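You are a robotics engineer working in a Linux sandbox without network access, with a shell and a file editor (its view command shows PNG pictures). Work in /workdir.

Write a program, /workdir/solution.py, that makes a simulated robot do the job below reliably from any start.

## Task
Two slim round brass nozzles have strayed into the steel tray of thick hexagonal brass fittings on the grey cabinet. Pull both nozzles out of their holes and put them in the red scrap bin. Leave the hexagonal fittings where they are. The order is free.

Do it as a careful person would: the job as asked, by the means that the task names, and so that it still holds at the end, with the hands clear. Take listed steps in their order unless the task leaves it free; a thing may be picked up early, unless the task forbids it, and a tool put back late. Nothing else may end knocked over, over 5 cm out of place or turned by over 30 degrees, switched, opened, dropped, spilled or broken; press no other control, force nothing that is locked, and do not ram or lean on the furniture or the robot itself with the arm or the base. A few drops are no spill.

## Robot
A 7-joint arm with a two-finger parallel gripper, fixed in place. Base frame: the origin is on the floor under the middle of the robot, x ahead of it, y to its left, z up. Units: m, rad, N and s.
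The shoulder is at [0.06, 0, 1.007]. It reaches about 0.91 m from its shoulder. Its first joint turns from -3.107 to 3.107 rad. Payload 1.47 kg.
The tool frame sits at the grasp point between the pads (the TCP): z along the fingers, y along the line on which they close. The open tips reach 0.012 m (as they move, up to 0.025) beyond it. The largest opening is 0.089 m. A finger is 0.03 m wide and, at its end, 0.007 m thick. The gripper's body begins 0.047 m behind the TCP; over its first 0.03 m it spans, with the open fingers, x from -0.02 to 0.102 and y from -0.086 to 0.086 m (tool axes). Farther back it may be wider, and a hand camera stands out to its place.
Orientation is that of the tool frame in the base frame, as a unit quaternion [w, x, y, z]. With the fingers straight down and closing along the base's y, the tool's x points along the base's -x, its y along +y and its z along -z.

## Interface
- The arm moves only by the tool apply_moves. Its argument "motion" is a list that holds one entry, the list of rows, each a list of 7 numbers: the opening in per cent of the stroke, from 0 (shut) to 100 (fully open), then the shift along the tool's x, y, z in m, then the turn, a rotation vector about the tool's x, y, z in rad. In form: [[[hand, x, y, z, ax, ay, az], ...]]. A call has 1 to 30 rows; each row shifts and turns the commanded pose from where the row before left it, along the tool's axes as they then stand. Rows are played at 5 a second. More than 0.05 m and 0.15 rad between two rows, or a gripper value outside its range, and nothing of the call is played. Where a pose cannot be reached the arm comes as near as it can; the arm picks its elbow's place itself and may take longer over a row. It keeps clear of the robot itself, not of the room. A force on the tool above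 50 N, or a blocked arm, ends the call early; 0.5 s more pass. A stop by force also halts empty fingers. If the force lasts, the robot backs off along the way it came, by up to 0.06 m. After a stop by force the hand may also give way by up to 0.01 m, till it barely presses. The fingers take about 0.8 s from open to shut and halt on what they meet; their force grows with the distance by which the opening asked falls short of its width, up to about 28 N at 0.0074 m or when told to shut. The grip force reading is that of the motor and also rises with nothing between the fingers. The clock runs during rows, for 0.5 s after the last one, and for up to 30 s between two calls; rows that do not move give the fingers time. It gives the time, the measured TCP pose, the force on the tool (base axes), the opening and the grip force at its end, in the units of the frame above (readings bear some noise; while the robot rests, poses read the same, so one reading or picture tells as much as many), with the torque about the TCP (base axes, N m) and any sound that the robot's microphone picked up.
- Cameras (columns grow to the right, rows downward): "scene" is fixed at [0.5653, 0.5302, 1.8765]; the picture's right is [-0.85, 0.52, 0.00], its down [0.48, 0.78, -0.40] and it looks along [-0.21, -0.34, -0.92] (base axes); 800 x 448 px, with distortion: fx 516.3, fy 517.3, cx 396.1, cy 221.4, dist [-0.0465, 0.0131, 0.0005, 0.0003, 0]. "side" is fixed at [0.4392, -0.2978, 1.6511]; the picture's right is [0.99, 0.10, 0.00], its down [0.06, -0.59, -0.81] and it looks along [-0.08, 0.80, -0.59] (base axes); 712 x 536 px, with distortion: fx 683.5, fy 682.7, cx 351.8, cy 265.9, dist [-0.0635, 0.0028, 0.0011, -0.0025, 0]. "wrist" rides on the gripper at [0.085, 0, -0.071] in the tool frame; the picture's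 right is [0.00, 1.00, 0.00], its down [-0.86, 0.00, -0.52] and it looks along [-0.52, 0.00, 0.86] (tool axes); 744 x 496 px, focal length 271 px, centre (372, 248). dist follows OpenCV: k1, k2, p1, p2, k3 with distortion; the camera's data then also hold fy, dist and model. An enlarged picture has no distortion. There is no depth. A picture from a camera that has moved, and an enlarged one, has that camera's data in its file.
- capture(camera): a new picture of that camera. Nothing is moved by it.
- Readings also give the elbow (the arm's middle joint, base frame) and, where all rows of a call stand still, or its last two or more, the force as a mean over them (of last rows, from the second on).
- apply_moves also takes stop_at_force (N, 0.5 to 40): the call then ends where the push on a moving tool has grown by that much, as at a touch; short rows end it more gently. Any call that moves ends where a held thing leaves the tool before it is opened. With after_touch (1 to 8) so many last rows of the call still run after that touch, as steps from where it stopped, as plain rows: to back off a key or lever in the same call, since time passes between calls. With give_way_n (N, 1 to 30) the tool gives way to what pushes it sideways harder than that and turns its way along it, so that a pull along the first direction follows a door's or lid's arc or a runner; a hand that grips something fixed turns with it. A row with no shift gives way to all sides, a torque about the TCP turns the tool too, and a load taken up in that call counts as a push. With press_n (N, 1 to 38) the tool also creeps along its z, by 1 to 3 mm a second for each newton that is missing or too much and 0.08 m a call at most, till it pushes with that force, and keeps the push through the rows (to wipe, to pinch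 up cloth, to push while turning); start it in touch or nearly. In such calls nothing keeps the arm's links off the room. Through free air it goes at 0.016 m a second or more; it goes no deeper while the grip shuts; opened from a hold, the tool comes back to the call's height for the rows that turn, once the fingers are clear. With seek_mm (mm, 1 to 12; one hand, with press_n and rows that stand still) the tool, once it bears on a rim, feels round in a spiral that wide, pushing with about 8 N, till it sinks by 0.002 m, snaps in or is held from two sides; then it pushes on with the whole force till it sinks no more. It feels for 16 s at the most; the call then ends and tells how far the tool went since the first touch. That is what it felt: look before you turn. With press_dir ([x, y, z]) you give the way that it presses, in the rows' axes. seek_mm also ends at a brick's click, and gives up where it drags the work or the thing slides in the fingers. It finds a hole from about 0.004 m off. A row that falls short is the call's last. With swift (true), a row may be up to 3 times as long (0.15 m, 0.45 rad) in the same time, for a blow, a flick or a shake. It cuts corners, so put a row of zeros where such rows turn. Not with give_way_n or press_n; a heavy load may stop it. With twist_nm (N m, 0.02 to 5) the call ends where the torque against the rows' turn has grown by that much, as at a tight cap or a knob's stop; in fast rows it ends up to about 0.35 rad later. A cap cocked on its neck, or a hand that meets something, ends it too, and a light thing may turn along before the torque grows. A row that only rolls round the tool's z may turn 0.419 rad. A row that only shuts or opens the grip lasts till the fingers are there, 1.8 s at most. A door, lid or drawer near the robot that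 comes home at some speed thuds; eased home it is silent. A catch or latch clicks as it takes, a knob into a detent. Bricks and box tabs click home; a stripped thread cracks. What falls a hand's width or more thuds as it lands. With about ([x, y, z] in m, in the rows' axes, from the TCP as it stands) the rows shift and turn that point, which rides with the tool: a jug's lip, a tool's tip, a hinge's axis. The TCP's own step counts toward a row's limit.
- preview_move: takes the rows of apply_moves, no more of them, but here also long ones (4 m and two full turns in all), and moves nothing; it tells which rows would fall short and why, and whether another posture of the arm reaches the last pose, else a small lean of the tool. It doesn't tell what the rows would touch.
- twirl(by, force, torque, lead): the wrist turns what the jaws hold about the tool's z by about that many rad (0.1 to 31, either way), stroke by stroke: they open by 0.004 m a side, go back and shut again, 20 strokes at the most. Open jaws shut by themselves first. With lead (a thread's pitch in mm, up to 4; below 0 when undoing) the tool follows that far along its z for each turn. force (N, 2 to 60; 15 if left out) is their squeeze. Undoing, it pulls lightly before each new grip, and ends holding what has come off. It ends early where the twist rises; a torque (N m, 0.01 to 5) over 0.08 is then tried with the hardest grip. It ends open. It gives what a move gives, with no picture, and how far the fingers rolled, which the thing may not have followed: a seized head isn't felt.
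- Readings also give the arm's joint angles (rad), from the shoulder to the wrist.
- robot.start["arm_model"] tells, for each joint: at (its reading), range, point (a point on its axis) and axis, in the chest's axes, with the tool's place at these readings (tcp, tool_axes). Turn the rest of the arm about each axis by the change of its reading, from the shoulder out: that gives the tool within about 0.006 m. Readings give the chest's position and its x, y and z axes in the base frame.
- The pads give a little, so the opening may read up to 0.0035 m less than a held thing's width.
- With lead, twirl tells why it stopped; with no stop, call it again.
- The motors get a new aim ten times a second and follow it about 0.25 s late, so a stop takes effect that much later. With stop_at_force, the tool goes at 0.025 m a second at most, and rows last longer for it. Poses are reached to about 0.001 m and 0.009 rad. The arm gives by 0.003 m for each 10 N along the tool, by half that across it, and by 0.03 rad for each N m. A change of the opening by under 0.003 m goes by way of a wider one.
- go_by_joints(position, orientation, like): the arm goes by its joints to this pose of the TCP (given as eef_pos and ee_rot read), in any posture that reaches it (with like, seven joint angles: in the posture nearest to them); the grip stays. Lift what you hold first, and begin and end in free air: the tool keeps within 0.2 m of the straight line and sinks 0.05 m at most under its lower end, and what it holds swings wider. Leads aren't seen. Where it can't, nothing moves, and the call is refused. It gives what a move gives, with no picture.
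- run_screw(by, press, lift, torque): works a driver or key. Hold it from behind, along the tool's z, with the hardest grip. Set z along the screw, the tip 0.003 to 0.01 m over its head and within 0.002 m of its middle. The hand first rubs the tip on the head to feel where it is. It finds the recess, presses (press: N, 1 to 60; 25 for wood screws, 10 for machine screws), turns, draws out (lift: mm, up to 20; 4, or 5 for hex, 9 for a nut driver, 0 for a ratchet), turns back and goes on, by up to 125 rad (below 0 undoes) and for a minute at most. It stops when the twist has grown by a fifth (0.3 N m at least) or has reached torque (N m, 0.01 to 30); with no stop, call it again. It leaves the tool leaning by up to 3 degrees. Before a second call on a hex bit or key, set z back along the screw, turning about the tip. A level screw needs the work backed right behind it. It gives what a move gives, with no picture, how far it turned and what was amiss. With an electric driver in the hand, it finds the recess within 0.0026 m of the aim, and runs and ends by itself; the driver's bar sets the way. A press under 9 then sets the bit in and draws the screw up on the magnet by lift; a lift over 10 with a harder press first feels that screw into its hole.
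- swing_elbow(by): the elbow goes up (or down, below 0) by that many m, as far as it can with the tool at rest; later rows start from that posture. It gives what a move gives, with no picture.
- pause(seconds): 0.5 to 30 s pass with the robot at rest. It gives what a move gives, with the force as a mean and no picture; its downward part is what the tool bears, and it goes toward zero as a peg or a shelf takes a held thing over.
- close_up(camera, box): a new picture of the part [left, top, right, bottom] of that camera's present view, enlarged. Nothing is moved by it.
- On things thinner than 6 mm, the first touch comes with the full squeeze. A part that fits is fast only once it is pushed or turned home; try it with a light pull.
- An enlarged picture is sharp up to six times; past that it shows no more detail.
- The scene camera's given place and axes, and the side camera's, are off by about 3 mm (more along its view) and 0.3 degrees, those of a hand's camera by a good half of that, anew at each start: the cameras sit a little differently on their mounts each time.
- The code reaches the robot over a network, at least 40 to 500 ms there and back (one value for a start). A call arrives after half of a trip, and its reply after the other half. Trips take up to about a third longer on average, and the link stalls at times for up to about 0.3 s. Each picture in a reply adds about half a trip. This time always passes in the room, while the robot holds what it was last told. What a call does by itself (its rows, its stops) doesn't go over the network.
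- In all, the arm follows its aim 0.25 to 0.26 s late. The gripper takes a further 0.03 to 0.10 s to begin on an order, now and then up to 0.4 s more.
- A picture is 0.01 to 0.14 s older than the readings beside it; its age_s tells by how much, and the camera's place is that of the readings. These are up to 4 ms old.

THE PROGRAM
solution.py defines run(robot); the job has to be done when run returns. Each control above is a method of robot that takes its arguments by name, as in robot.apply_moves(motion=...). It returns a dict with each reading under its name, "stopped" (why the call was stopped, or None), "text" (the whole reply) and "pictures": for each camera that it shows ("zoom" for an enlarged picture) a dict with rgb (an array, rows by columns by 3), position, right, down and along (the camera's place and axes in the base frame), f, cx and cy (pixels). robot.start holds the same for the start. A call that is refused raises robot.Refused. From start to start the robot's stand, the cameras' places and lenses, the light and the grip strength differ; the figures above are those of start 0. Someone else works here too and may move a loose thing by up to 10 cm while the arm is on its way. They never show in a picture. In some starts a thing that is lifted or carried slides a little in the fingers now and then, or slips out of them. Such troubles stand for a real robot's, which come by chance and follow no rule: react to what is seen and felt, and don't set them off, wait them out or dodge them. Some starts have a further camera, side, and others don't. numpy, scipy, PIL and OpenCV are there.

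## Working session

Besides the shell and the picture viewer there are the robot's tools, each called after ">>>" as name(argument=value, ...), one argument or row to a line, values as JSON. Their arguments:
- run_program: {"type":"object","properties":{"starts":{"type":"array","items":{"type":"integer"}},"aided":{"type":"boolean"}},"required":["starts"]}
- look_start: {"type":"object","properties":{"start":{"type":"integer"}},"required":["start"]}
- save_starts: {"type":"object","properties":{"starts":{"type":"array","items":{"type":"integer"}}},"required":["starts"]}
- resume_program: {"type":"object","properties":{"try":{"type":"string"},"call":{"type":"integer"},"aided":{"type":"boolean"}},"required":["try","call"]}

Start 0 reads:
time: 0.0
eef_pos: [0.2944, 0.1267, 1.3268]
ee_rot: [0.0, 0.0, 1.0, 0.0]
force: [-0.1, -1.1, 0.2]
wrist_torque: [0.0, -0.02, -0.02]
width: 0.089
gripper_force: 0.1
joint angles: [1.166, -0.33, -0.391, 1.197, -0.159, 2.244, -2.449]
elbow: [0.057, -0.0531, 1.3]
chest position: [0.0001, 0.0002, 1.0069]
chest axes: [[1.0, 0.0002, 0.0], [-0.0002, 1.0, 0.0], [0.0, 0.0, 1.0]]
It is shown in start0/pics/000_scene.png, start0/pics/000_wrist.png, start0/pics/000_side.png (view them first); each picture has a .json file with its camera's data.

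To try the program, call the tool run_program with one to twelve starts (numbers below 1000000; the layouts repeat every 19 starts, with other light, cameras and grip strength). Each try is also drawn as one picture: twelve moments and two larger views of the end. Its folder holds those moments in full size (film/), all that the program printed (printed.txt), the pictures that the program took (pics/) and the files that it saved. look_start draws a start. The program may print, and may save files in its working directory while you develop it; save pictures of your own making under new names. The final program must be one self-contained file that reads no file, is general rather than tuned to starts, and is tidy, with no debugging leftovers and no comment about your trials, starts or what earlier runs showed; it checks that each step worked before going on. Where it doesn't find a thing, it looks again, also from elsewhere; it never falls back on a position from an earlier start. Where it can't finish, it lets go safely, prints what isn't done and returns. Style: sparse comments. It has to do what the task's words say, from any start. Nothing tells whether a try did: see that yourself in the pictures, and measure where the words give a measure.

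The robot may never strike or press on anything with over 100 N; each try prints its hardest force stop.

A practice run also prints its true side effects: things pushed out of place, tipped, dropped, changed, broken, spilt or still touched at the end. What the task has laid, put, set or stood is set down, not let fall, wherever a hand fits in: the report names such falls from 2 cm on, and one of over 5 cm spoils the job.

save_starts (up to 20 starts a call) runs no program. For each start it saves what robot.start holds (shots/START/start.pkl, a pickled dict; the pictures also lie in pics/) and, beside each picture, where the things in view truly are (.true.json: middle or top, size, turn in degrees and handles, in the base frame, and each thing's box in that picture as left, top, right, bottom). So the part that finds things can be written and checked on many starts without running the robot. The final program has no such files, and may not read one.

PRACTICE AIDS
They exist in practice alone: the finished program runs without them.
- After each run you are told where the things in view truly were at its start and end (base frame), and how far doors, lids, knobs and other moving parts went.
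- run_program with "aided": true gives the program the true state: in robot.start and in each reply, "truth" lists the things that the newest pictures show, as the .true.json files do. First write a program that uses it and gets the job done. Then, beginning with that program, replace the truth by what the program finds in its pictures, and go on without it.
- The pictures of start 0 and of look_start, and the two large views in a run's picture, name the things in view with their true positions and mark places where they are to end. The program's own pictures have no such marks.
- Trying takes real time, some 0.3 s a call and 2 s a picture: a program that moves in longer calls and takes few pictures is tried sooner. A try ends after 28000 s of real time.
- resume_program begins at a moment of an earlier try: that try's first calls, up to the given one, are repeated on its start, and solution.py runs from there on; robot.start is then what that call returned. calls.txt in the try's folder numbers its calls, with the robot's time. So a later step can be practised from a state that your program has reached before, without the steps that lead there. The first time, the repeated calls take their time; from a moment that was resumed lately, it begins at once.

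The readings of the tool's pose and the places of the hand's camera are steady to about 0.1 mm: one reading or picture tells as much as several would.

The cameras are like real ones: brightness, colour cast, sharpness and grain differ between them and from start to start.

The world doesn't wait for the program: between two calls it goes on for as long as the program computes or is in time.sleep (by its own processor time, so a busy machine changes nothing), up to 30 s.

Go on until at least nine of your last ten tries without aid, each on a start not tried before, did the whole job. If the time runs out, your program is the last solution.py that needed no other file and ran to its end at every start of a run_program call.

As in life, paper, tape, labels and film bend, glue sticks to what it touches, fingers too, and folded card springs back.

```bash
cd /workdir; ls -laR . | head -50; cat start0/pics/*.json; nproc; python3 -V
```

```text
.:
total 16
drwxr-xr-x  4 agent agent 4096 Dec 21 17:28 .
drwxr-xr-x 22 root  root  4096 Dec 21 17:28 ..
drwxr-xr-x  2 agent agent 4096 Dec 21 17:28 pics
drwxr-xr-x  3 agent agent 4096 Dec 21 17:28 start0

./pics:
total 8
drwxr-xr-x 2 agent agent 4096 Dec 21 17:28 .
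drwxr-xr-x 4 agent agent 4096 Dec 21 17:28 ..

./start0:
total 12
drwxr-xr-x 3 agent agent 4096 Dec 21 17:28 .
drwxr-xr-x 4 agent agent 4096 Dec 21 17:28 ..
drwxr-xr-x 2 agent agent 4096 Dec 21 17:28 pics

./start0/pics:
total 1772
drwxr-xr-x 2 agent agent   4096 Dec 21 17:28 .
drwxr-xr-x 3 agent agent   4096 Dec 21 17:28 ..
-rw-r--r-- 1 agent agent    276 Jan  1  1970 000_scene.json
-rw-r--r-- 1 agent agent 525040 Jan  1  1970 000_scene.png
-rw-r--r-- 1 agent agent    275 Jan  1  1970 000_side.json
-rw-r--r-- 1 agent agent 627024 Jan  1  1970 000_side.png
-rw-r--r-- 1 agent agent    194 Jan  1  1970 000_wrist.json
-rw-r--r-- 1 agent agent 634031 Jan  1  1970 000_wrist.png
{"position": [0.5653, 0.5302, 1.8765], "right": [-0.8537, 0.5207, 0.0], "down": [0.4778, 0.7833, -0.3976], "along": [-0.2071, -0.3395, -0.9175], "f": 516.3, "cx": 396.1, "cy": 221.4, "fy": 517.3, "dist": [-0.0465, 0.0131, 0.0005, 0.0003, 0], "model": "radial", "age_s": 0.096}{"position": [0.4392, -0.2978, 1.6511], "right": [0.9948, 0.1019, 0.0], "down": [0.06, -0.5864, -0.8078], "along": [-0.0823, 0.8036, -0.5895], "f": 683.5, "cx": 351.8, "cy": 265.9, "fy": 682.7, "dist": [-0.0635, 0.0028, 0.0011, -0.0025, 0], "model": "radial", "age_s": 0.084}{"position": [0.2094, 0.1266, 1.3983], "right": [-0.0008, 1.0, 0.001], "down": [0.8569, 0.0002, 0.5153], "along": [0.5153, 0.0012, -0.8569], "f": 271.3, "cx": 372.0, "cy": 248.0, "age_s": 0.047}2
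Python 3.13.15
```

View /workdir/start0/pics/000_scene.png

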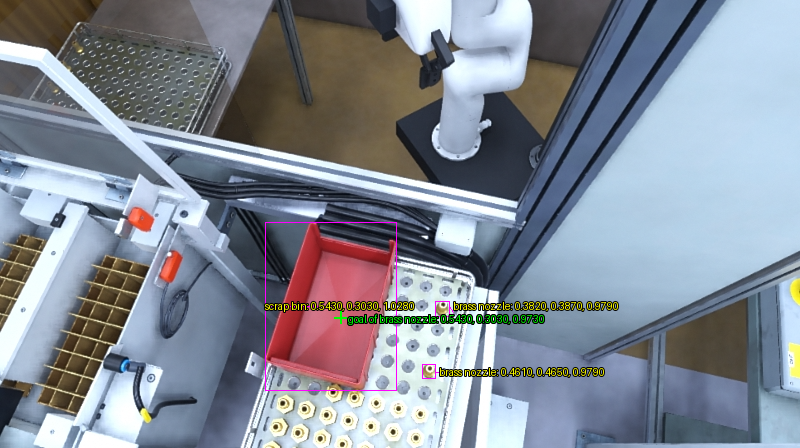

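View /workdir/start0/pics/000_wrist.png

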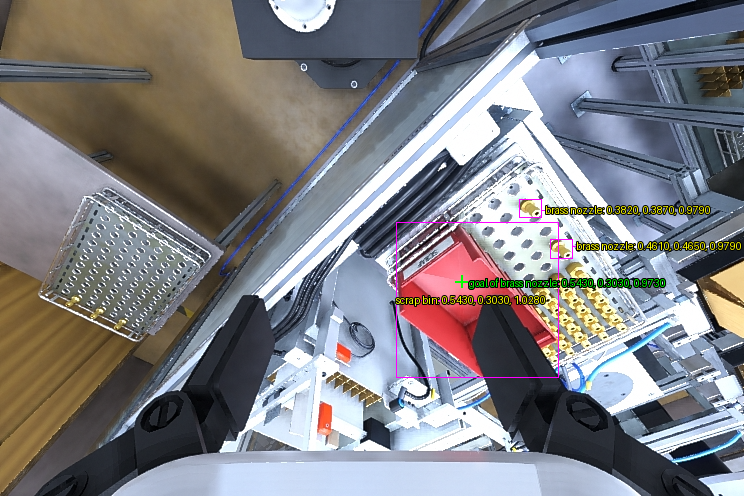

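View /workdir/start0/pics/000_side.png

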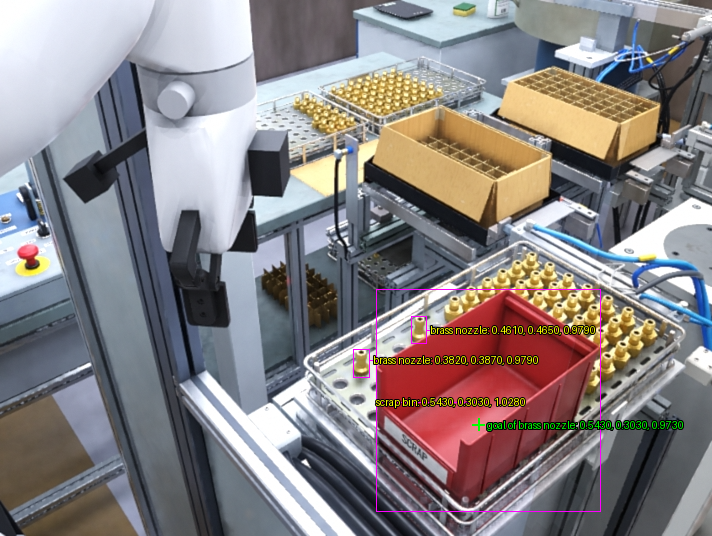

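>>> save_starts(
  starts=[0,1,2,3,4,5,6,7,8,9,10,11,12,13,14,15,16,17,18],
)

```text
shots/0: start.pkl, pics/000_scene.true.json, pics/000_wrist.true.json, pics/000_side.true.json
shots/1: start.pkl, pics/000_scene.true.json, pics/000_wrist.true.json, pics/000_side.true.json
shots/2: start.pkl, pics/000_scene.true.json, pics/000_wrist.true.json, pics/000_side.true.json
shots/3: start.pkl, pics/000_scene.true.json, pics/000_wrist.true.json, pics/000_side.true.json
shots/4: start.pkl, pics/000_scene.true.json, pics/000_wrist.true.json, pics/000_side.true.json
shots/5: start.pkl, pics/000_scene.true.json, pics/000_wrist.true.json, pics/000_side.true.json
shots/6: start.pkl, pics/000_scene.true.json, pics/000_wrist.true.json, pics/000_side.true.json
shots/7: start.pkl, pics/000_scene.true.json, pics/000_wrist.true.json, pics/000_side.true.json
shots/8: start.pkl, pics/000_scene.true.json, pics/000_wrist.true.json, pics/000_side.true.json
shots/9: start.pkl, pics/000_scene.true.json, pics/000_wrist.true.json, pics/000_side.true.json
shots/10: start.pkl, pics/000_scene.true.json, pics/000_wrist.true.json, pics/000_side.true.json
shots/11: start.pkl, pics/000_scene.true.json, pics/000_wrist.true.json, pics/000_side.true.json
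shots/12: start.pkl, pics/000_scene.true.json, pics/000_wrist.true.json, pics/000_side.true.json
shots/13: start.pkl, pics/000_scene.true.json, pics/000_wrist.true.json, pics/000_side.true.json
shots/14: start.pkl, pics/000_scene.true.json, pics/000_wrist.true.json, pics/000_side.true.json
shots/15: start.pkl, pics/000_scene.true.json, pics/000_wrist.true.json, pics/000_side.true.json
shots/16: start.pkl, pics/000_scene.true.json, pics/000_wrist.true.json, pics/000_side.true.json
shots/17: start.pkl, pics/000_scene.true.json, pics/000_wrist.true.json, pics/000_side.true.json
shots/18: start.pkl, pics/000_scene.true.json, pics/000_wrist.true.json, pics/000_side.true.json
```

```bash
cd /workdir; ls shots/0/pics; cat shots/0/pics/*true.json; echo; python3 -c "
import pickle,pprint
s=pickle.load(open('shots/0/start.pkl','rb'))
for k,v in s.items():
    if k=='pictures':
        for c,p in v.items(): print(c,{a:(b if a!='rgb' else b.shape) for a,b in p.items()})
    else: print(k,repr(v))
"
python3 -c "
import pickle,json
for i in range(19):
    s=pickle.load(open(f'shots/{i}/start.pkl','rb'))
    print(i,s['eef_pos'],s['ee_rot'],list(s['pictures']),s['pictures']['scene']['position'],s['pictures']['side']['position'])
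    t=json.load(open(f'shots/{i}/pics/000_scene.true.json'))
    print('   ',t)
"
```

```text
000_scene.json
000_scene.png
000_scene.true.json
000_side.json
000_side.png
000_side.true.json
000_wrist.json
000_wrist.png
000_wrist.true.json
{"time_s": 0.0, "things": [{"name": "brass nozzle", "centre": [0.461, 0.465, 0.979], "size": [0.022, 0.022, 0.05], "yaw": -135.0, "tilt": 0, "foot_top_z": [0.954, 1.004], "box": [422, 364, 435, 378]}, {"name": "scrap bin", "centre": [0.543, 0.303, 1.028], "size": [0.15, 0.235, 0.125], "yaw": -45.0, "tilt": 0, "foot_top_z": [0.966, 1.091], "handles": [[0.462, 0.222, 1.031]], "box": [265, 222, 396, 390]}, {"name": "brass nozzle", "centre": [0.382, 0.387, 0.979], "size": [0.022, 0.022, 0.05], "yaw": -135.0, "tilt": 0, "foot_top_z": [0.954, 1.004], "box": [435, 301, 449, 316]}]}{"time_s": 0.0, "things": [{"name": "brass nozzle", "centre": [0.461, 0.465, 0.979], "size": [0.022, 0.022, 0.05], "yaw": -135.0, "tilt": 0, "foot_top_z": [0.954, 1.004], "box": [411, 316, 426, 343]}, {"name": "scrap bin", "centre": [0.543, 0.303, 1.028], "size": [0.15, 0.235, 0.125], "yaw": -45.0, "tilt": 0, "foot_top_z": [0.966, 1.091], "handles": [[0.462, 0.222, 1.031]], "box": [376, 289, 600, 511]}, {"name": "brass nozzle", "centre": [0.382, 0.387, 0.979], "size": [0.022, 0.022, 0.05], "yaw": -135.0, "tilt": 0, "foot_top_z": [0.954, 1.004], "box": [353, 349, 369, 377]}]}{"time_s": 0.0, "things": [{"name": "brass nozzle", "centre": [0.461, 0.465, 0.979], "size": [0.022, 0.022, 0.05], "yaw": -135.0, "tilt": 0, "foot_top_z": [0.954, 1.004], "box": [550, 239, 572, 258]}, {"name": "scrap bin", "centre": [0.543, 0.303, 1.028], "size": [0.15, 0.235, 0.125], "yaw": -45.0, "tilt": 0, "foot_top_z": [0.966, 1.091], "handles": [[0.462, 0.222, 1.031]], "box": [396, 222, 558,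 377]}, {"name": "brass nozzle", "centre": [0.382, 0.387, 0.979], "size": [0.022, 0.022, 0.05], "yaw": -135.0, "tilt": 0, "foot_top_z": [0.954, 1.004], "box": [519, 199, 541, 217]}]}
stopped None
text 'time: 0.0\neef_pos: [0.2944, 0.1267, 1.3268]\nee_rot: [0.0, 0.0, 1.0, 0.0]\nforce: [-0.1, -1.1, 0.2]\nwrist_torque: [0.0, -0.02, -0.02]\nwidth: 0.089\ngripper_force: 0.1\njoint angles: [1.166, -0.33, -0.391, 1.197, -0.159, 2.244, -2.449]\nelbow: [0.057, -0.0531, 1.3]\nchest position: [0.0001, 0.0002, 1.0069]\nchest axes: [[1.0, 0.0002, 0.0], [-0.0002, 1.0, 0.0], [0.0, 0.0, 1.0]]'
time 0.0
eef_pos [0.2944, 0.1267, 1.3268]
ee_rot [0.0, 0.0, 1.0, 0.0]
force [-0.1, -1.1, 0.2]
wrist_torque [0.0, -0.02, -0.02]
width 0.089
gripper_force 0.1
joint angles [1.166, -0.33, -0.391, 1.197, -0.159, 2.244, -2.449]
elbow [0.057, -0.0531, 1.3]
chest position [0.0001, 0.0002, 1.0069]
chest axes [[1.0, 0.0002, 0.0], [-0.0002, 1.0, 0.0], [0.0, 0.0, 1.0]]
scene {'position': array([0.5653, 0.5302, 1.8765]), 'right': array([-0.8537,  0.5207,  0.    ]), 'down': array([ 0.4778,  0.7833, -0.3976]), 'along': array([-0.2071, -0.3395, -0.9175]), 'f': 516.3, 'cx': 396.1, 'cy': 221.4, 'fy': 517.3, 'dist': array([-0.0465,  0.0131,  0.0005,  0.0003,  0.    ]), 'model': 'radial', 'age_s': 0.096, 'rgb': (448, 800, 3)}
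wrist {'position': array([0.2094, 0.1266, 1.3983]), 'right': array([-8.e-04,  1.e+00,  1.e-03]), 'down': array([8.569e-01, 2.000e-04, 5.153e-01]), 'along': array([ 0.5153,  0.0012, -0.8569]), 'f': 271.3, 'cx': 372.0, 'cy': 248.0, 'age_s': 0.047, 'rgb': (496, 744, 3)}
side {'position': array([ 0.4392, -0.2978,  1.6511]), 'right': array([0.9948, 0.1019, 0.    ]), 'down': array([ 0.06  , -0.5864, -0.8078]), 'along': array([-0.0823,  0.8036, -0.5895]), 'f': 683.5, 'cx': 351.8, 'cy': 265.9, 'fy': 682.7, 'dist': array([-0.0635,  0.0028,  0.0011, -0.0025,  0.    ]), 'model': 'radial', 'age_s': 0.084, 'rgb': (536, 712, 3)}
arm_model {'at': [1.16536, -0.33057, -0.39095, 1.19764, -0.15917, 2.24484, -2.448], 'range': [[-3.05433, 3.05433], [-2.02458, 2.05949], [-3.05433, 3.05433], [-0.05236, 3.15905], [-3.05433, 3.05433], [-1.65806, 3.10669], [-3.05433, 3.05433]], 'point': [[0.06, 0.0, 0.0], [0.06, 0.0, 0.0], [0.0225, -0.0874, 0.2771], [0.059, -0.0531, 0.2929], [0.2358, 0.078, 0.5665], [0.2358, 0.078, 0.5665], [0.2943, 0.1266, 0.4695]], 'axis': [[0.0, 0.0, 1.0], [-0.9189, 0.3945, 0.0], [-0.128, -0.2982, 0.9459], [-0.7074, 0.696, 0.1237], [0.6007, 0.4995, 0.6242], [-0.6394, 0.7689, -0.0001], [0.0001, 0.0, -1.0]], 'slides': [False, False, False, False, False, False, False], 'tcp': [0.2943, 0.1266, 0.3197], 'tool_axes': [[-1.0, -0.0001, -0.0001], [-0.0001, 1.0, 0.0], [0.0001, 0.0, -1.0]]}
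0 [0.2944, 0.1267, 1.3268] [0.0, 0.0, 1.0, 0.0] ['scene', 'wrist', 'side'] [0.5653 0.5302 1.8765] [ 0.4392 -0.2978  1.6511]
    {'time_s': 0.0, 'things': [{'name': 'brass nozzle', 'centre': [0.461, 0.465, 0.979], 'size': [0.022, 0.022, 0.05], 'yaw': -135.0, 'tilt': 0, 'foot_top_z': [0.954, 1.004], 'box': [422, 364, 435, 378]}, {'name': 'scrap bin', 'centre': [0.543, 0.303, 1.028], 'size': [0.15, 0.235, 0.125], 'yaw': -45.0, 'tilt': 0, 'foot_top_z': [0.966, 1.091], 'handles': [[0.462, 0.222, 1.031]], 'box': [265, 222, 396, 390]}, {'name': 'brass nozzle', 'centre': [0.382, 0.387, 0.979], 'size': [0.022, 0.022, 0.05], 'yaw': -135.0, 'tilt': 0, 'foot_top_z': [0.954, 1.004], 'box': [435, 301, 449, 316]}]}
1 [0.3182, 0.0379, 1.2821] [0.0, 0.0, 1.0, 0.0] ['scene', 'wrist', 'side'] [0.6257 0.4376 1.9221] [1.2693 0.5752 1.8775]
    {'time_s': 0.0, 'things': [{'name': 'brass nozzle', 'centre': [0.496, 0.501, 0.979], 'size': [0.022, 0.022, 0.05], 'yaw': -135.0, 'tilt': 0, 'foot_top_z': [0.954, 1.004], 'box': [461, 343, 473, 356]}, {'name': 'scrap bin', 'centre': [0.578, 0.338, 1.028], 'size': [0.15, 0.235, 0.125], 'yaw': -45.0, 'tilt': 0, 'foot_top_z': [0.966, 1.091], 'handles': [[0.497, 0.257, 1.031]], 'box': [314, 252, 423, 408]}, {'name': 'brass nozzle', 'centre': [0.418, 0.422, 0.979], 'size': [0.022, 0.022, 0.05], 'yaw': -135.0, 'tilt': 0, 'foot_top_z': [0.954, 1.004], 'box': [449, 284, 461, 297]}]}
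2 [0.2008, 0.2497, 1.2819] [0.0, 0.0, 1.0, 0.0] ['scene', 'wrist', 'side'] [0.5283 0.4877 1.9373] [1.334  0.1567 1.9072]
    {'time_s': 0.0, 'things': [{'name': 'brass nozzle', 'centre': [0.567, 0.501, 0.979], 'size': [0.022, 0.022, 0.05], 'yaw': -135.0, 'tilt': 0, 'foot_top_z': [0.954, 1.004], 'box': [373, 366, 387, 380]}, {'name': 'scrap bin', 'centre': [0.649, 0.338, 1.028], 'size': [0.15, 0.235, 0.125], 'yaw': -45.0, 'tilt': 0, 'foot_top_z': [0.966, 1.091], 'handles': [[0.568, 0.257, 1.031]], 'box': [205, 201, 365, 386]}, {'name': 'brass nozzle', 'centre': [0.489, 0.422, 0.979], 'size': [0.022, 0.022, 0.05], 'yaw': -135.0, 'tilt': 0, 'foot_top_z': [0.954, 1.004], 'box': [399, 302, 414, 316]}]}
3 [0.2981, 0.117, 1.3085] [0.0, 0.0, 1.0, 0.0] ['scene', 'wrist', 'side'] [0.6237 0.2618 1.9198] [0.6834 0.9203 2.0901]
    {'time_s': 0.0, 'things': [{'name': 'brass nozzle', 'centre': [0.461, 0.536, 0.979], 'size': [0.022, 0.022, 0.05], 'yaw': -135.0, 'tilt': 0, 'foot_top_z': [0.954, 1.004], 'box': [528, 265, 544, 280]}, {'name': 'scrap bin', 'centre': [0.543, 0.373, 1.028], 'size': [0.15, 0.235, 0.125], 'yaw': -45.0, 'tilt': 0, 'foot_top_z': [0.966, 1.091], 'handles': [[0.462, 0.292, 1.031]], 'box': [365, 250, 557, 425]}, {'name': 'brass nozzle', 'centre': [0.382, 0.458, 0.979], 'size': [0.022, 0.022, 0.05], 'yaw': -135.0, 'tilt': 0, 'foot_top_z': [0.954, 1.004], 'box': [471, 230, 485, 246]}]}
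4 [0.2836, 0.1493, 1.282] [0.0, 0.0, 1.0, 0.0] ['scene', 'wrist', 'side'] [0.5468 0.5446 1.8743] [-0.1287  0.9508  1.8364]
    {'time_s': 0.0, 'things': [{'name': 'brass nozzle', 'centre': [0.461, 0.465, 0.979], 'size': [0.022, 0.022, 0.05], 'yaw': -135.0, 'tilt': 0, 'foot_top_z': [0.954, 1.004], 'box': [411, 373, 424, 388]}, {'name': 'scrap bin', 'centre': [0.543, 0.303, 1.028], 'size': [0.15, 0.235, 0.125], 'yaw': -45.0, 'tilt': 0, 'foot_top_z': [0.966, 1.091], 'handles': [[0.462, 0.222, 1.031]], 'box': [252, 221, 394, 394]}, {'name': 'brass nozzle', 'centre': [0.382, 0.387, 0.979], 'size': [0.022, 0.022, 0.05], 'yaw': -135.0, 'tilt': 0, 'foot_top_z': [0.954, 1.004], 'box': [430, 310, 443, 326]}]}
5 [0.2985, 0.1161, 1.2821] [0.0, 0.0, 1.0, 0.0] ['scene', 'wrist', 'side'] [0.6061 0.5531 1.8865] [1.302  0.1733 1.8858]
    {'time_s': 0.0, 'things': [{'name': 'brass nozzle', 'centre': [0.496, 0.501, 0.979], 'size': [0.022, 0.022, 0.05], 'yaw': -135.0, 'tilt': 0, 'foot_top_z': [0.954, 1.004], 'box': [425, 369, 438, 382]}, {'name': 'scrap bin', 'centre': [0.578, 0.338, 1.028], 'size': [0.15, 0.235, 0.125], 'yaw': -45.0, 'tilt': 0, 'foot_top_z': [0.966, 1.091], 'handles': [[0.497, 0.257, 1.031]], 'box': [269, 233, 395, 396]}, {'name': 'brass nozzle', 'centre': [0.418, 0.422, 0.979], 'size': [0.022, 0.022, 0.05], 'yaw': -135.0, 'tilt': 0, 'foot_top_z': [0.954, 1.004], 'box': [436, 306, 448, 320]}]}
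6 [0.3122, 0.072, 1.282] [0.0, 0.0, 1.0, 0.0] ['scene', 'wrist', 'side'] [0.6478 0.2911 1.9534] [0.6517 0.8546 1.682 ]
    {'time_s': 0.0, 'things': [{'name': 'brass nozzle', 'centre': [0.567, 0.501, 0.979], 'size': [0.022, 0.022, 0.05], 'yaw': -135.0, 'tilt': 0, 'foot_top_z': [0.954, 1.004], 'box': [513, 296, 529, 309]}, {'name': 'scrap bin', 'centre': [0.649, 0.338, 1.028], 'size': [0.15, 0.235, 0.125], 'yaw': -45.0, 'tilt': 0, 'foot_top_z': [0.966, 1.091], 'handles': [[0.568, 0.257, 1.031]], 'box': [338, 260, 520, 447]}, {'name': 'brass nozzle', 'centre': [0.489, 0.422, 0.979], 'size': [0.022, 0.022, 0.05], 'yaw': -135.0, 'tilt': 0, 'foot_top_z': [0.954, 1.004], 'box': [467, 248, 480, 262]}]}
7 [0.126, 0.2946, 1.282] [0.0, 0.0, 1.0, 0.0] ['scene', 'wrist', 'side'] [0.6225 0.1831 1.8909] [0.5246 0.9254 1.6539]
    {'time_s': 0.0, 'things': [{'name': 'brass nozzle', 'centre': [0.461, 0.536, 0.979], 'size': [0.022, 0.022, 0.05], 'yaw': -135.0, 'tilt': 0, 'foot_top_z': [0.954, 1.004], 'box': [497, 240, 512, 257]}, {'name': 'scrap bin', 'centre': [0.543, 0.373, 1.028], 'size': [0.15, 0.235, 0.125], 'yaw': -45.0, 'tilt': 0, 'foot_top_z': [0.966, 1.091], 'handles': [[0.462, 0.292, 1.031]], 'box': [378, 268, 555, 405]}, {'name': 'brass nozzle', 'centre': [0.382, 0.458, 0.979], 'size': [0.022, 0.022, 0.05], 'yaw': -135.0, 'tilt': 0, 'foot_top_z': [0.954, 1.004], 'box': [432, 231, 445, 248]}]}
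8 [0.2855, 0.1452, 1.2821] [0.0, 0.0, 1.0, 0.0] ['scene', 'wrist', 'side'] [0.6332 0.2678 1.9056] [0.6015 0.8779 1.5894]
    {'time_s': 0.0, 'things': [{'name': 'brass nozzle', 'centre': [0.461, 0.465, 0.979], 'size': [0.022, 0.022, 0.05], 'yaw': -135.0, 'tilt': 0, 'foot_top_z': [0.954, 1.004], 'box': [498, 281, 513, 296]}, {'name': 'scrap bin', 'centre': [0.543, 0.303, 1.028], 'size': [0.15, 0.235, 0.125], 'yaw': -45.0, 'tilt': 0, 'foot_top_z': [0.966, 1.091], 'handles': [[0.462, 0.222, 1.031]], 'box': [316, 251, 512, 440]}, {'name': 'brass nozzle', 'centre': [0.382, 0.387, 0.979], 'size': [0.022, 0.022, 0.05], 'yaw': -135.0, 'tilt': 0, 'foot_top_z': [0.954, 1.004], 'box': [444, 238, 458, 254]}]}
9 [0.3111, 0.2022, 1.2817] [0.0, 0.0, 1.0, 0.0] ['scene', 'wrist', 'side'] [0.6195 0.4007 1.913 ] [0.4467 0.905  1.6341]
    {'time_s': 0.0, 'things': [{'name': 'brass nozzle', 'centre': [0.496, 0.501, 0.979], 'size': [0.022, 0.022, 0.05], 'yaw': -135.0, 'tilt': 0, 'foot_top_z': [0.954, 1.004], 'box': [474, 311, 490, 325]}, {'name': 'scrap bin', 'centre': [0.578, 0.338, 1.028], 'size': [0.15, 0.235, 0.125], 'yaw': -45.0, 'tilt': 0, 'foot_top_z': [0.966, 1.091], 'handles': [[0.497, 0.257, 1.031]], 'box': [287, 228, 447, 423]}, {'name': 'brass nozzle', 'centre': [0.418, 0.422, 0.979], 'size': [0.022, 0.022, 0.05], 'yaw': -135.0, 'tilt': 0, 'foot_top_z': [0.954, 1.004], 'box': [446, 247, 460, 262]}]}
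10 [0.2408, 0.2115, 1.2818] [0.0, 0.0, 1.0, 0.0] ['scene', 'wrist', 'side'] [0.5703 0.4105 1.9416] [0.9754 0.0082 1.718 ]
    {'time_s': 0.0, 'things': [{'name': 'brass nozzle', 'centre': [0.567, 0.501, 0.979], 'size': [0.022, 0.022, 0.05], 'yaw': -135.0, 'tilt': 0, 'foot_top_z': [0.954, 1.004], 'box': [421, 347, 434, 359]}, {'name': 'scrap bin', 'centre': [0.649, 0.338, 1.028], 'size': [0.15, 0.235, 0.125], 'yaw': -45.0, 'tilt': 0, 'foot_top_z': [0.966, 1.091], 'handles': [[0.568, 0.257, 1.031]], 'box': [274, 233, 386, 388]}, {'name': 'brass nozzle', 'centre': [0.489, 0.422, 0.979], 'size': [0.022, 0.022, 0.05], 'yaw': -135.0, 'tilt': 0, 'foot_top_z': [0.954, 1.004], 'box': [429, 286, 441, 299]}]}
11 [0.2726, 0.1683, 1.3079] [0.0, 0.0, 1.0, 0.0] ['scene', 'wrist', 'side'] [0.4516 0.2778 1.9428] [0.9779 0.491  1.6769]
    {'time_s': 0.0, 'things': [{'name': 'brass nozzle', 'centre': [0.461, 0.536, 0.979], 'size': [0.022, 0.022, 0.05], 'yaw': -135.0, 'tilt': 0, 'foot_top_z': [0.954, 1.004], 'box': [480, 155, 494, 170]}, {'name': 'scrap bin', 'centre': [0.543, 0.373, 1.028], 'size': [0.15, 0.235, 0.125], 'yaw': -45.0, 'tilt': 0, 'foot_top_z': [0.966, 1.091], 'handles': [[0.462, 0.292, 1.031]], 'box': [398, 204, 572, 331]}, {'name': 'brass nozzle', 'centre': [0.382, 0.458, 0.979], 'size': [0.022, 0.022, 0.05], 'yaw': -135.0, 'tilt': 0, 'foot_top_z': [0.954, 1.004], 'box': [417, 166, 430, 181]}]}
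12 [0.3203, -0.0101, 1.3149] [0.0, 0.0, 1.0, 0.0] ['scene', 'wrist', 'side'] [0.6297 0.2399 1.9455] [0.6302 0.8151 1.7092]
    {'time_s': 0.0, 'things': [{'name': 'brass nozzle', 'centre': [0.496, 0.501, 0.979], 'size': [0.022, 0.022, 0.05], 'yaw': -135.0, 'tilt': 0, 'foot_top_z': [0.954, 1.004], 'box': [546, 290, 562, 304]}, {'name': 'scrap bin', 'centre': [0.578, 0.338, 1.028], 'size': [0.15, 0.235, 0.125], 'yaw': -45.0, 'tilt': 0, 'foot_top_z': [0.966, 1.091], 'handles': [[0.497, 0.257, 1.031]], 'box': [374, 251, 558, 438]}, {'name': 'brass nozzle', 'centre': [0.418, 0.422, 0.979], 'size': [0.022, 0.022, 0.05], 'yaw': -135.0, 'tilt': 0, 'foot_top_z': [0.954, 1.004], 'box': [499, 242, 513, 257]}]}
13 [0.1935, 0.2553, 1.2818] [0.0, 0.0, 1.0, 0.0] ['scene', 'wrist', 'side'] [0.5015 0.0887 1.929 ] [0.7039 0.7369 1.7954]
    {'time_s': 0.0, 'things': [{'name': 'brass nozzle', 'centre': [0.567, 0.501, 0.979], 'size': [0.022, 0.022, 0.05], 'yaw': -135.0, 'tilt': 0, 'foot_top_z': [0.954, 1.004], 'box': [485, 167, 498, 185]}, {'name': 'scrap bin', 'centre': [0.649, 0.338, 1.028], 'size': [0.15, 0.235, 0.125], 'yaw': -45.0, 'tilt': 0, 'foot_top_z': [0.966, 1.091], 'handles': [[0.568, 0.257, 1.031]], 'box': [440, 183, 626, 347]}, {'name': 'brass nozzle', 'centre': [0.489, 0.422, 0.979], 'size': [0.022, 0.022, 0.05], 'yaw': -135.0, 'tilt': 0, 'foot_top_z': [0.954, 1.004], 'box': [432, 198, 445, 215]}]}
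14 [0.2267, 0.2263, 1.2821] [0.0, 0.0, 1.0, 0.0] ['scene', 'wrist', 'side'] [0.7218 0.3565 1.8828] [0.7331 1.0141 2.0028]
    {'time_s': 0.0, 'things': [{'name': 'brass nozzle', 'centre': [0.461, 0.536, 0.979], 'size': [0.022, 0.022, 0.05], 'yaw': -135.0, 'tilt': 0, 'foot_top_z': [0.954, 1.004], 'box': [501, 304, 516, 321]}, {'name': 'scrap bin', 'centre': [0.543, 0.373, 1.028], 'size': [0.15, 0.235, 0.125], 'yaw': -45.0, 'tilt': 0, 'foot_top_z': [0.966, 1.091], 'handles': [[0.462, 0.292, 1.031]], 'box': [315, 258, 508, 452]}, {'name': 'brass nozzle', 'centre': [0.382, 0.458, 0.979], 'size': [0.022, 0.022, 0.05], 'yaw': -135.0, 'tilt': 0, 'foot_top_z': [0.954, 1.004], 'box': [451, 258, 464, 276]}]}
15 [0.3358, 0.1203, 1.282] [0.0, 0.0, 1.0, 0.0] ['scene', 'wrist', 'side'] [0.6353 0.2413 1.9167] [1.3431 0.5317 1.8017]
    {'time_s': 0.0, 'things': [{'name': 'brass nozzle', 'centre': [0.496, 0.501, 0.979], 'size': [0.022, 0.022, 0.05], 'yaw': -135.0, 'tilt': 0, 'foot_top_z': [0.954, 1.004], 'box': [502, 239, 517, 255]}, {'name': 'scrap bin', 'centre': [0.578, 0.338, 1.028], 'size': [0.15, 0.235, 0.125], 'yaw': -45.0, 'tilt': 0, 'foot_top_z': [0.966, 1.091], 'handles': [[0.497, 0.257, 1.031]], 'box': [349, 245, 539, 405]}, {'name': 'brass nozzle', 'centre': [0.418, 0.422, 0.979], 'size': [0.022, 0.022, 0.05], 'yaw': -135.0, 'tilt': 0, 'foot_top_z': [0.954, 1.004], 'box': [441, 214, 454, 230]}]}
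16 [0.1694, 0.2719, 1.3181] [0.0, 0.0, 1.0, 0.0] ['scene', 'wrist', 'side'] [0.5028 0.2578 1.9807] [1.0788 0.5372 1.6525]
    {'time_s': 0.0, 'things': [{'name': 'brass nozzle', 'centre': [0.567, 0.501, 0.979], 'size': [0.022, 0.022, 0.05], 'yaw': -135.0, 'tilt': 0, 'foot_top_z': [0.954, 1.004], 'box': [433, 140, 445, 155]}, {'name': 'scrap bin', 'centre': [0.649, 0.338, 1.028], 'size': [0.15, 0.235, 0.125], 'yaw': -45.0, 'tilt': 0, 'foot_top_z': [0.966, 1.091], 'handles': [[0.568, 0.257, 1.031]], 'box': [405, 154, 578, 322]}, {'name': 'brass nozzle', 'centre': [0.489, 0.422, 0.979], 'size': [0.022, 0.022, 0.05], 'yaw': -135.0, 'tilt': 0, 'foot_top_z': [0.954, 1.004], 'box': [387, 182, 399, 196]}]}
17 [0.1596, 0.2778, 1.2818] [0.0, 0.0, 1.0, 0.0] ['scene', 'wrist', 'side'] [0.685  0.3634 1.8924] [0.4845 0.9822 1.5665]
    {'time_s': 0.0, 'things': [{'name': 'brass nozzle', 'centre': [0.461, 0.536, 0.979], 'size': [0.022, 0.022, 0.05], 'yaw': -135.0, 'tilt': 0, 'foot_top_z': [0.954, 1.004], 'box': [498, 322, 513, 339]}, {'name': 'scrap bin', 'centre': [0.543, 0.373, 1.028], 'size': [0.15, 0.235, 0.125], 'yaw': -45.0, 'tilt': 0, 'foot_top_z': [0.966, 1.091], 'handles': [[0.462, 0.292, 1.031]], 'box': [313, 275, 503, 454]}, {'name': 'brass nozzle', 'centre': [0.382, 0.458, 0.979], 'size': [0.022, 0.022, 0.05], 'yaw': -135.0, 'tilt': 0, 'foot_top_z': [0.954, 1.004], 'box': [450, 275, 464, 292]}]}
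18 [0.3037, 0.2474, 1.2819] [0.0, 0.0, 1.0, 0.0] ['scene', 'wrist', 'side'] [0.3539 0.5911 1.8888] [0.9142 0.2996 1.7594]
    {'time_s': 0.0, 'things': [{'name': 'brass nozzle', 'centre': [0.461, 0.536, 0.979], 'size': [0.022, 0.022, 0.05], 'yaw': -135.0, 'tilt': 0, 'foot_top_z': [0.954, 1.004], 'box': [327, 373, 341, 388]}, {'name': 'scrap bin', 'centre': [0.543, 0.373, 1.028], 'size': [0.15, 0.235, 0.125], 'yaw': -45.0, 'tilt': 0, 'foot_top_z': [0.966, 1.091], 'handles': [[0.462, 0.292, 1.031]], 'box': [205, 174, 390, 346]}, {'name': 'brass nozzle', 'centre': [0.382, 0.458, 0.979], 'size': [0.022, 0.022, 0.05], 'yaw': -135.0, 'tilt': 0, 'foot_top_z': [0.954, 1.004], 'box': [386, 332, 400, 348]}]}
```

```bash
cd /workdir; python3 -c "
import pickle,numpy as np,cv2
for cam,sz in (('scene',(500,280)),('wrist',(480,320)),('side',(460,346))):
    ims=[]
    for i in range(19):
        s=pickle.load(open(f'shots/{i}/start.pkl','rb'))
        im=cv2.resize(s['pictures'][cam]['rgb'][:,:,::-1],sz,interpolation=cv2.INTER_AREA).copy()
        cv2.putText(im,str(i),(5,25),0,0.8,(0,255,0),2)
        ims.append(im)
    ims.append(ims[0]*0)
    cv2.imwrite(f'pics/all_{cam}.png',np.vstack([np.hstack(ims[r*4:r*4+4]) for r in range(5)]))
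for i in range(19):
    s=pickle.load(open(f'shots/{i}/start.pkl','rb'))
    print(i,s['joint angles'],s['elbow'],s['chest position'],[ (p['rgb'].shape,p['f']) for p in s['pictures'].values()])
"
```

```text
0 [1.166, -0.33, -0.391, 1.197, -0.159, 2.244, -2.449] [0.057, -0.0531, 1.3] [0.0001, 0.0002, 1.0069] [((448, 800, 3), 516.3), ((496, 744, 3), 271.3), ((536, 712, 3), 683.5)]
1 [1.393, -0.637, -0.543, 1.47, -0.389, 2.201, -2.438] [0.0627, -0.1391, 1.2688] [-0.0, -0.0, 1.0072] [((448, 800, 3), 499.2), ((496, 744, 3), 271.3), ((536, 712, 3), 683.5)]
2 [1.052, -0.365, 0.003, 1.447, 0.002, 2.059, -2.086] [0.0318, -0.0481, 1.3019] [0.0001, 0.0002, 1.0069] [((448, 800, 3), 577.9), ((496, 744, 3), 271.3), ((536, 712, 3), 683.5)]
3 [1.208, -0.412, -0.408, 1.325, -0.197, 2.189, -2.426] [0.0526, -0.0745, 1.2939] [0.0001, 0.0, 1.0071] [((448, 800, 3), 577.9), ((496, 744, 3), 271.3), ((536, 712, 3), 683.5)]
4 [1.009, -0.436, -0.234, 1.484, -0.112, 2.082, -2.4] [0.0296, -0.071, 1.2956] [-0.0, 0.0, 1.0069] [((448, 800, 3), 521.9), ((496, 744, 3), 271.3), ((536, 712, 3), 683.5)]
5 [1.218, -0.496, -0.398, 1.484, -0.216, 2.11, -2.389] [0.046, -0.0971, 1.2888] [-0.0, -0.0, 1.0069] [((448, 800, 3), 510.4), ((496, 744, 3), 271.3), ((536, 712, 3), 683.5)]
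6 [1.103, -0.517, -0.417, 1.487, -0.237, 2.121, -2.531] [0.0352, -0.1009, 1.2882] [0.0001, 0.0001, 1.0071] [((448, 800, 3), 577.9), ((496, 744, 3), 271.3), ((536, 712, 3), 576.7)]
7 [1.335, -0.319, 0.009, 1.408, 0.003, 2.051, -1.796] [0.051, -0.0394, 1.303] [-0.0001, 0.0001, 1.0072] [((448, 800, 3), 577.9), ((496, 744, 3), 271.3), ((536, 712, 3), 571.2)]
8 [1.052, -0.443, -0.265, 1.484, -0.129, 2.086, -2.393] [0.0329, -0.0779, 1.2932] [-0.0001, -0.0, 1.0072] [((448, 800, 3), 577.9), ((496, 744, 3), 271.3), ((536, 712, 3), 578.5)]
9 [0.857, -0.258, -0.127, 1.354, -0.037, 2.044, -2.424] [0.0508, -0.0212, 1.3053] [0.0, -0.0, 1.0069] [((448, 800, 3), 577.9), ((496, 744, 3), 271.3), ((536, 712, 3), 578.3)]
10 [0.855, -0.389, 0.005, 1.466, 0.002, 2.065, -2.281] [0.0179, -0.0461, 1.3002] [-0.0001, 0.0001, 1.0072] [((448, 800, 3), 511.2), ((496, 744, 3), 271.3), ((536, 712, 3), 683.5)]
11 [0.866, -0.342, -0.117, 1.323, -0.049, 2.157, -2.412] [0.0333, -0.0394, 1.3028] [0.0001, -0.0001, 1.0069] [((448, 800, 3), 577.9), ((496, 744, 3), 271.3), ((536, 712, 3), 683.5)]
12 [1.468, -0.607, -0.609, 1.251, -0.476, 2.349, -2.541] [0.0755, -0.1341, 1.2738] [-0.0001, -0.0001, 1.0071] [((448, 800, 3), 577.9), ((496, 744, 3), 271.3), ((536, 712, 3), 541.9)]
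13 [1.084, -0.36, 0.003, 1.443, 0.002, 2.059, -2.054] [0.0354, -0.0475, 1.3007] [0.0, 0.0002, 1.0071] [((448, 800, 3), 577.9), ((496, 744, 3), 271.3), ((536, 712, 3), 604.0)]
14 [0.927, -0.38, 0.005, 1.459, 0.002, 2.063, -2.21] [0.0257, -0.0485, 1.2982] [0.0, 0.0001, 1.0071] [((448, 800, 3), 577.9), ((496, 744, 3), 271.3), ((536, 712, 3), 683.5)]
15 [1.367, -0.428, -0.559, 1.4, -0.257, 2.096, -2.424] [0.0707, -0.0869, 1.291] [-0.0, 0.0001, 1.0072] [((448, 800, 3), 577.9), ((496, 744, 3), 271.3), ((536, 712, 3), 683.5)]
16 [1.166, -0.237, 0.016, 1.194, 0.003, 2.185, -1.958] [0.0516, -0.0145, 1.3033] [-0.0002, -0.0002, 1.0069] [((448, 800, 3), 577.9), ((496, 744, 3), 271.3), ((536, 712, 3), 633.3)]
17 [1.204, -0.339, 0.014, 1.426, 0.005, 2.054, -1.922] [0.0417, -0.0455, 1.3007] [0.0, 0.0001, 1.0072] [((448, 800, 3), 565.3), ((496, 744, 3), 271.3), ((536, 712, 3), 573.4)]
18 [0.787, -0.175, 0.003, 1.276, 0.0, 2.04, -2.349] [0.0596, -0.0029, 1.3039] [-0.0002, -0.0001, 1.007] [((448, 800, 3), 566.9), ((496, 744, 3), 271.3), ((536, 712, 3), 683.5)]
```

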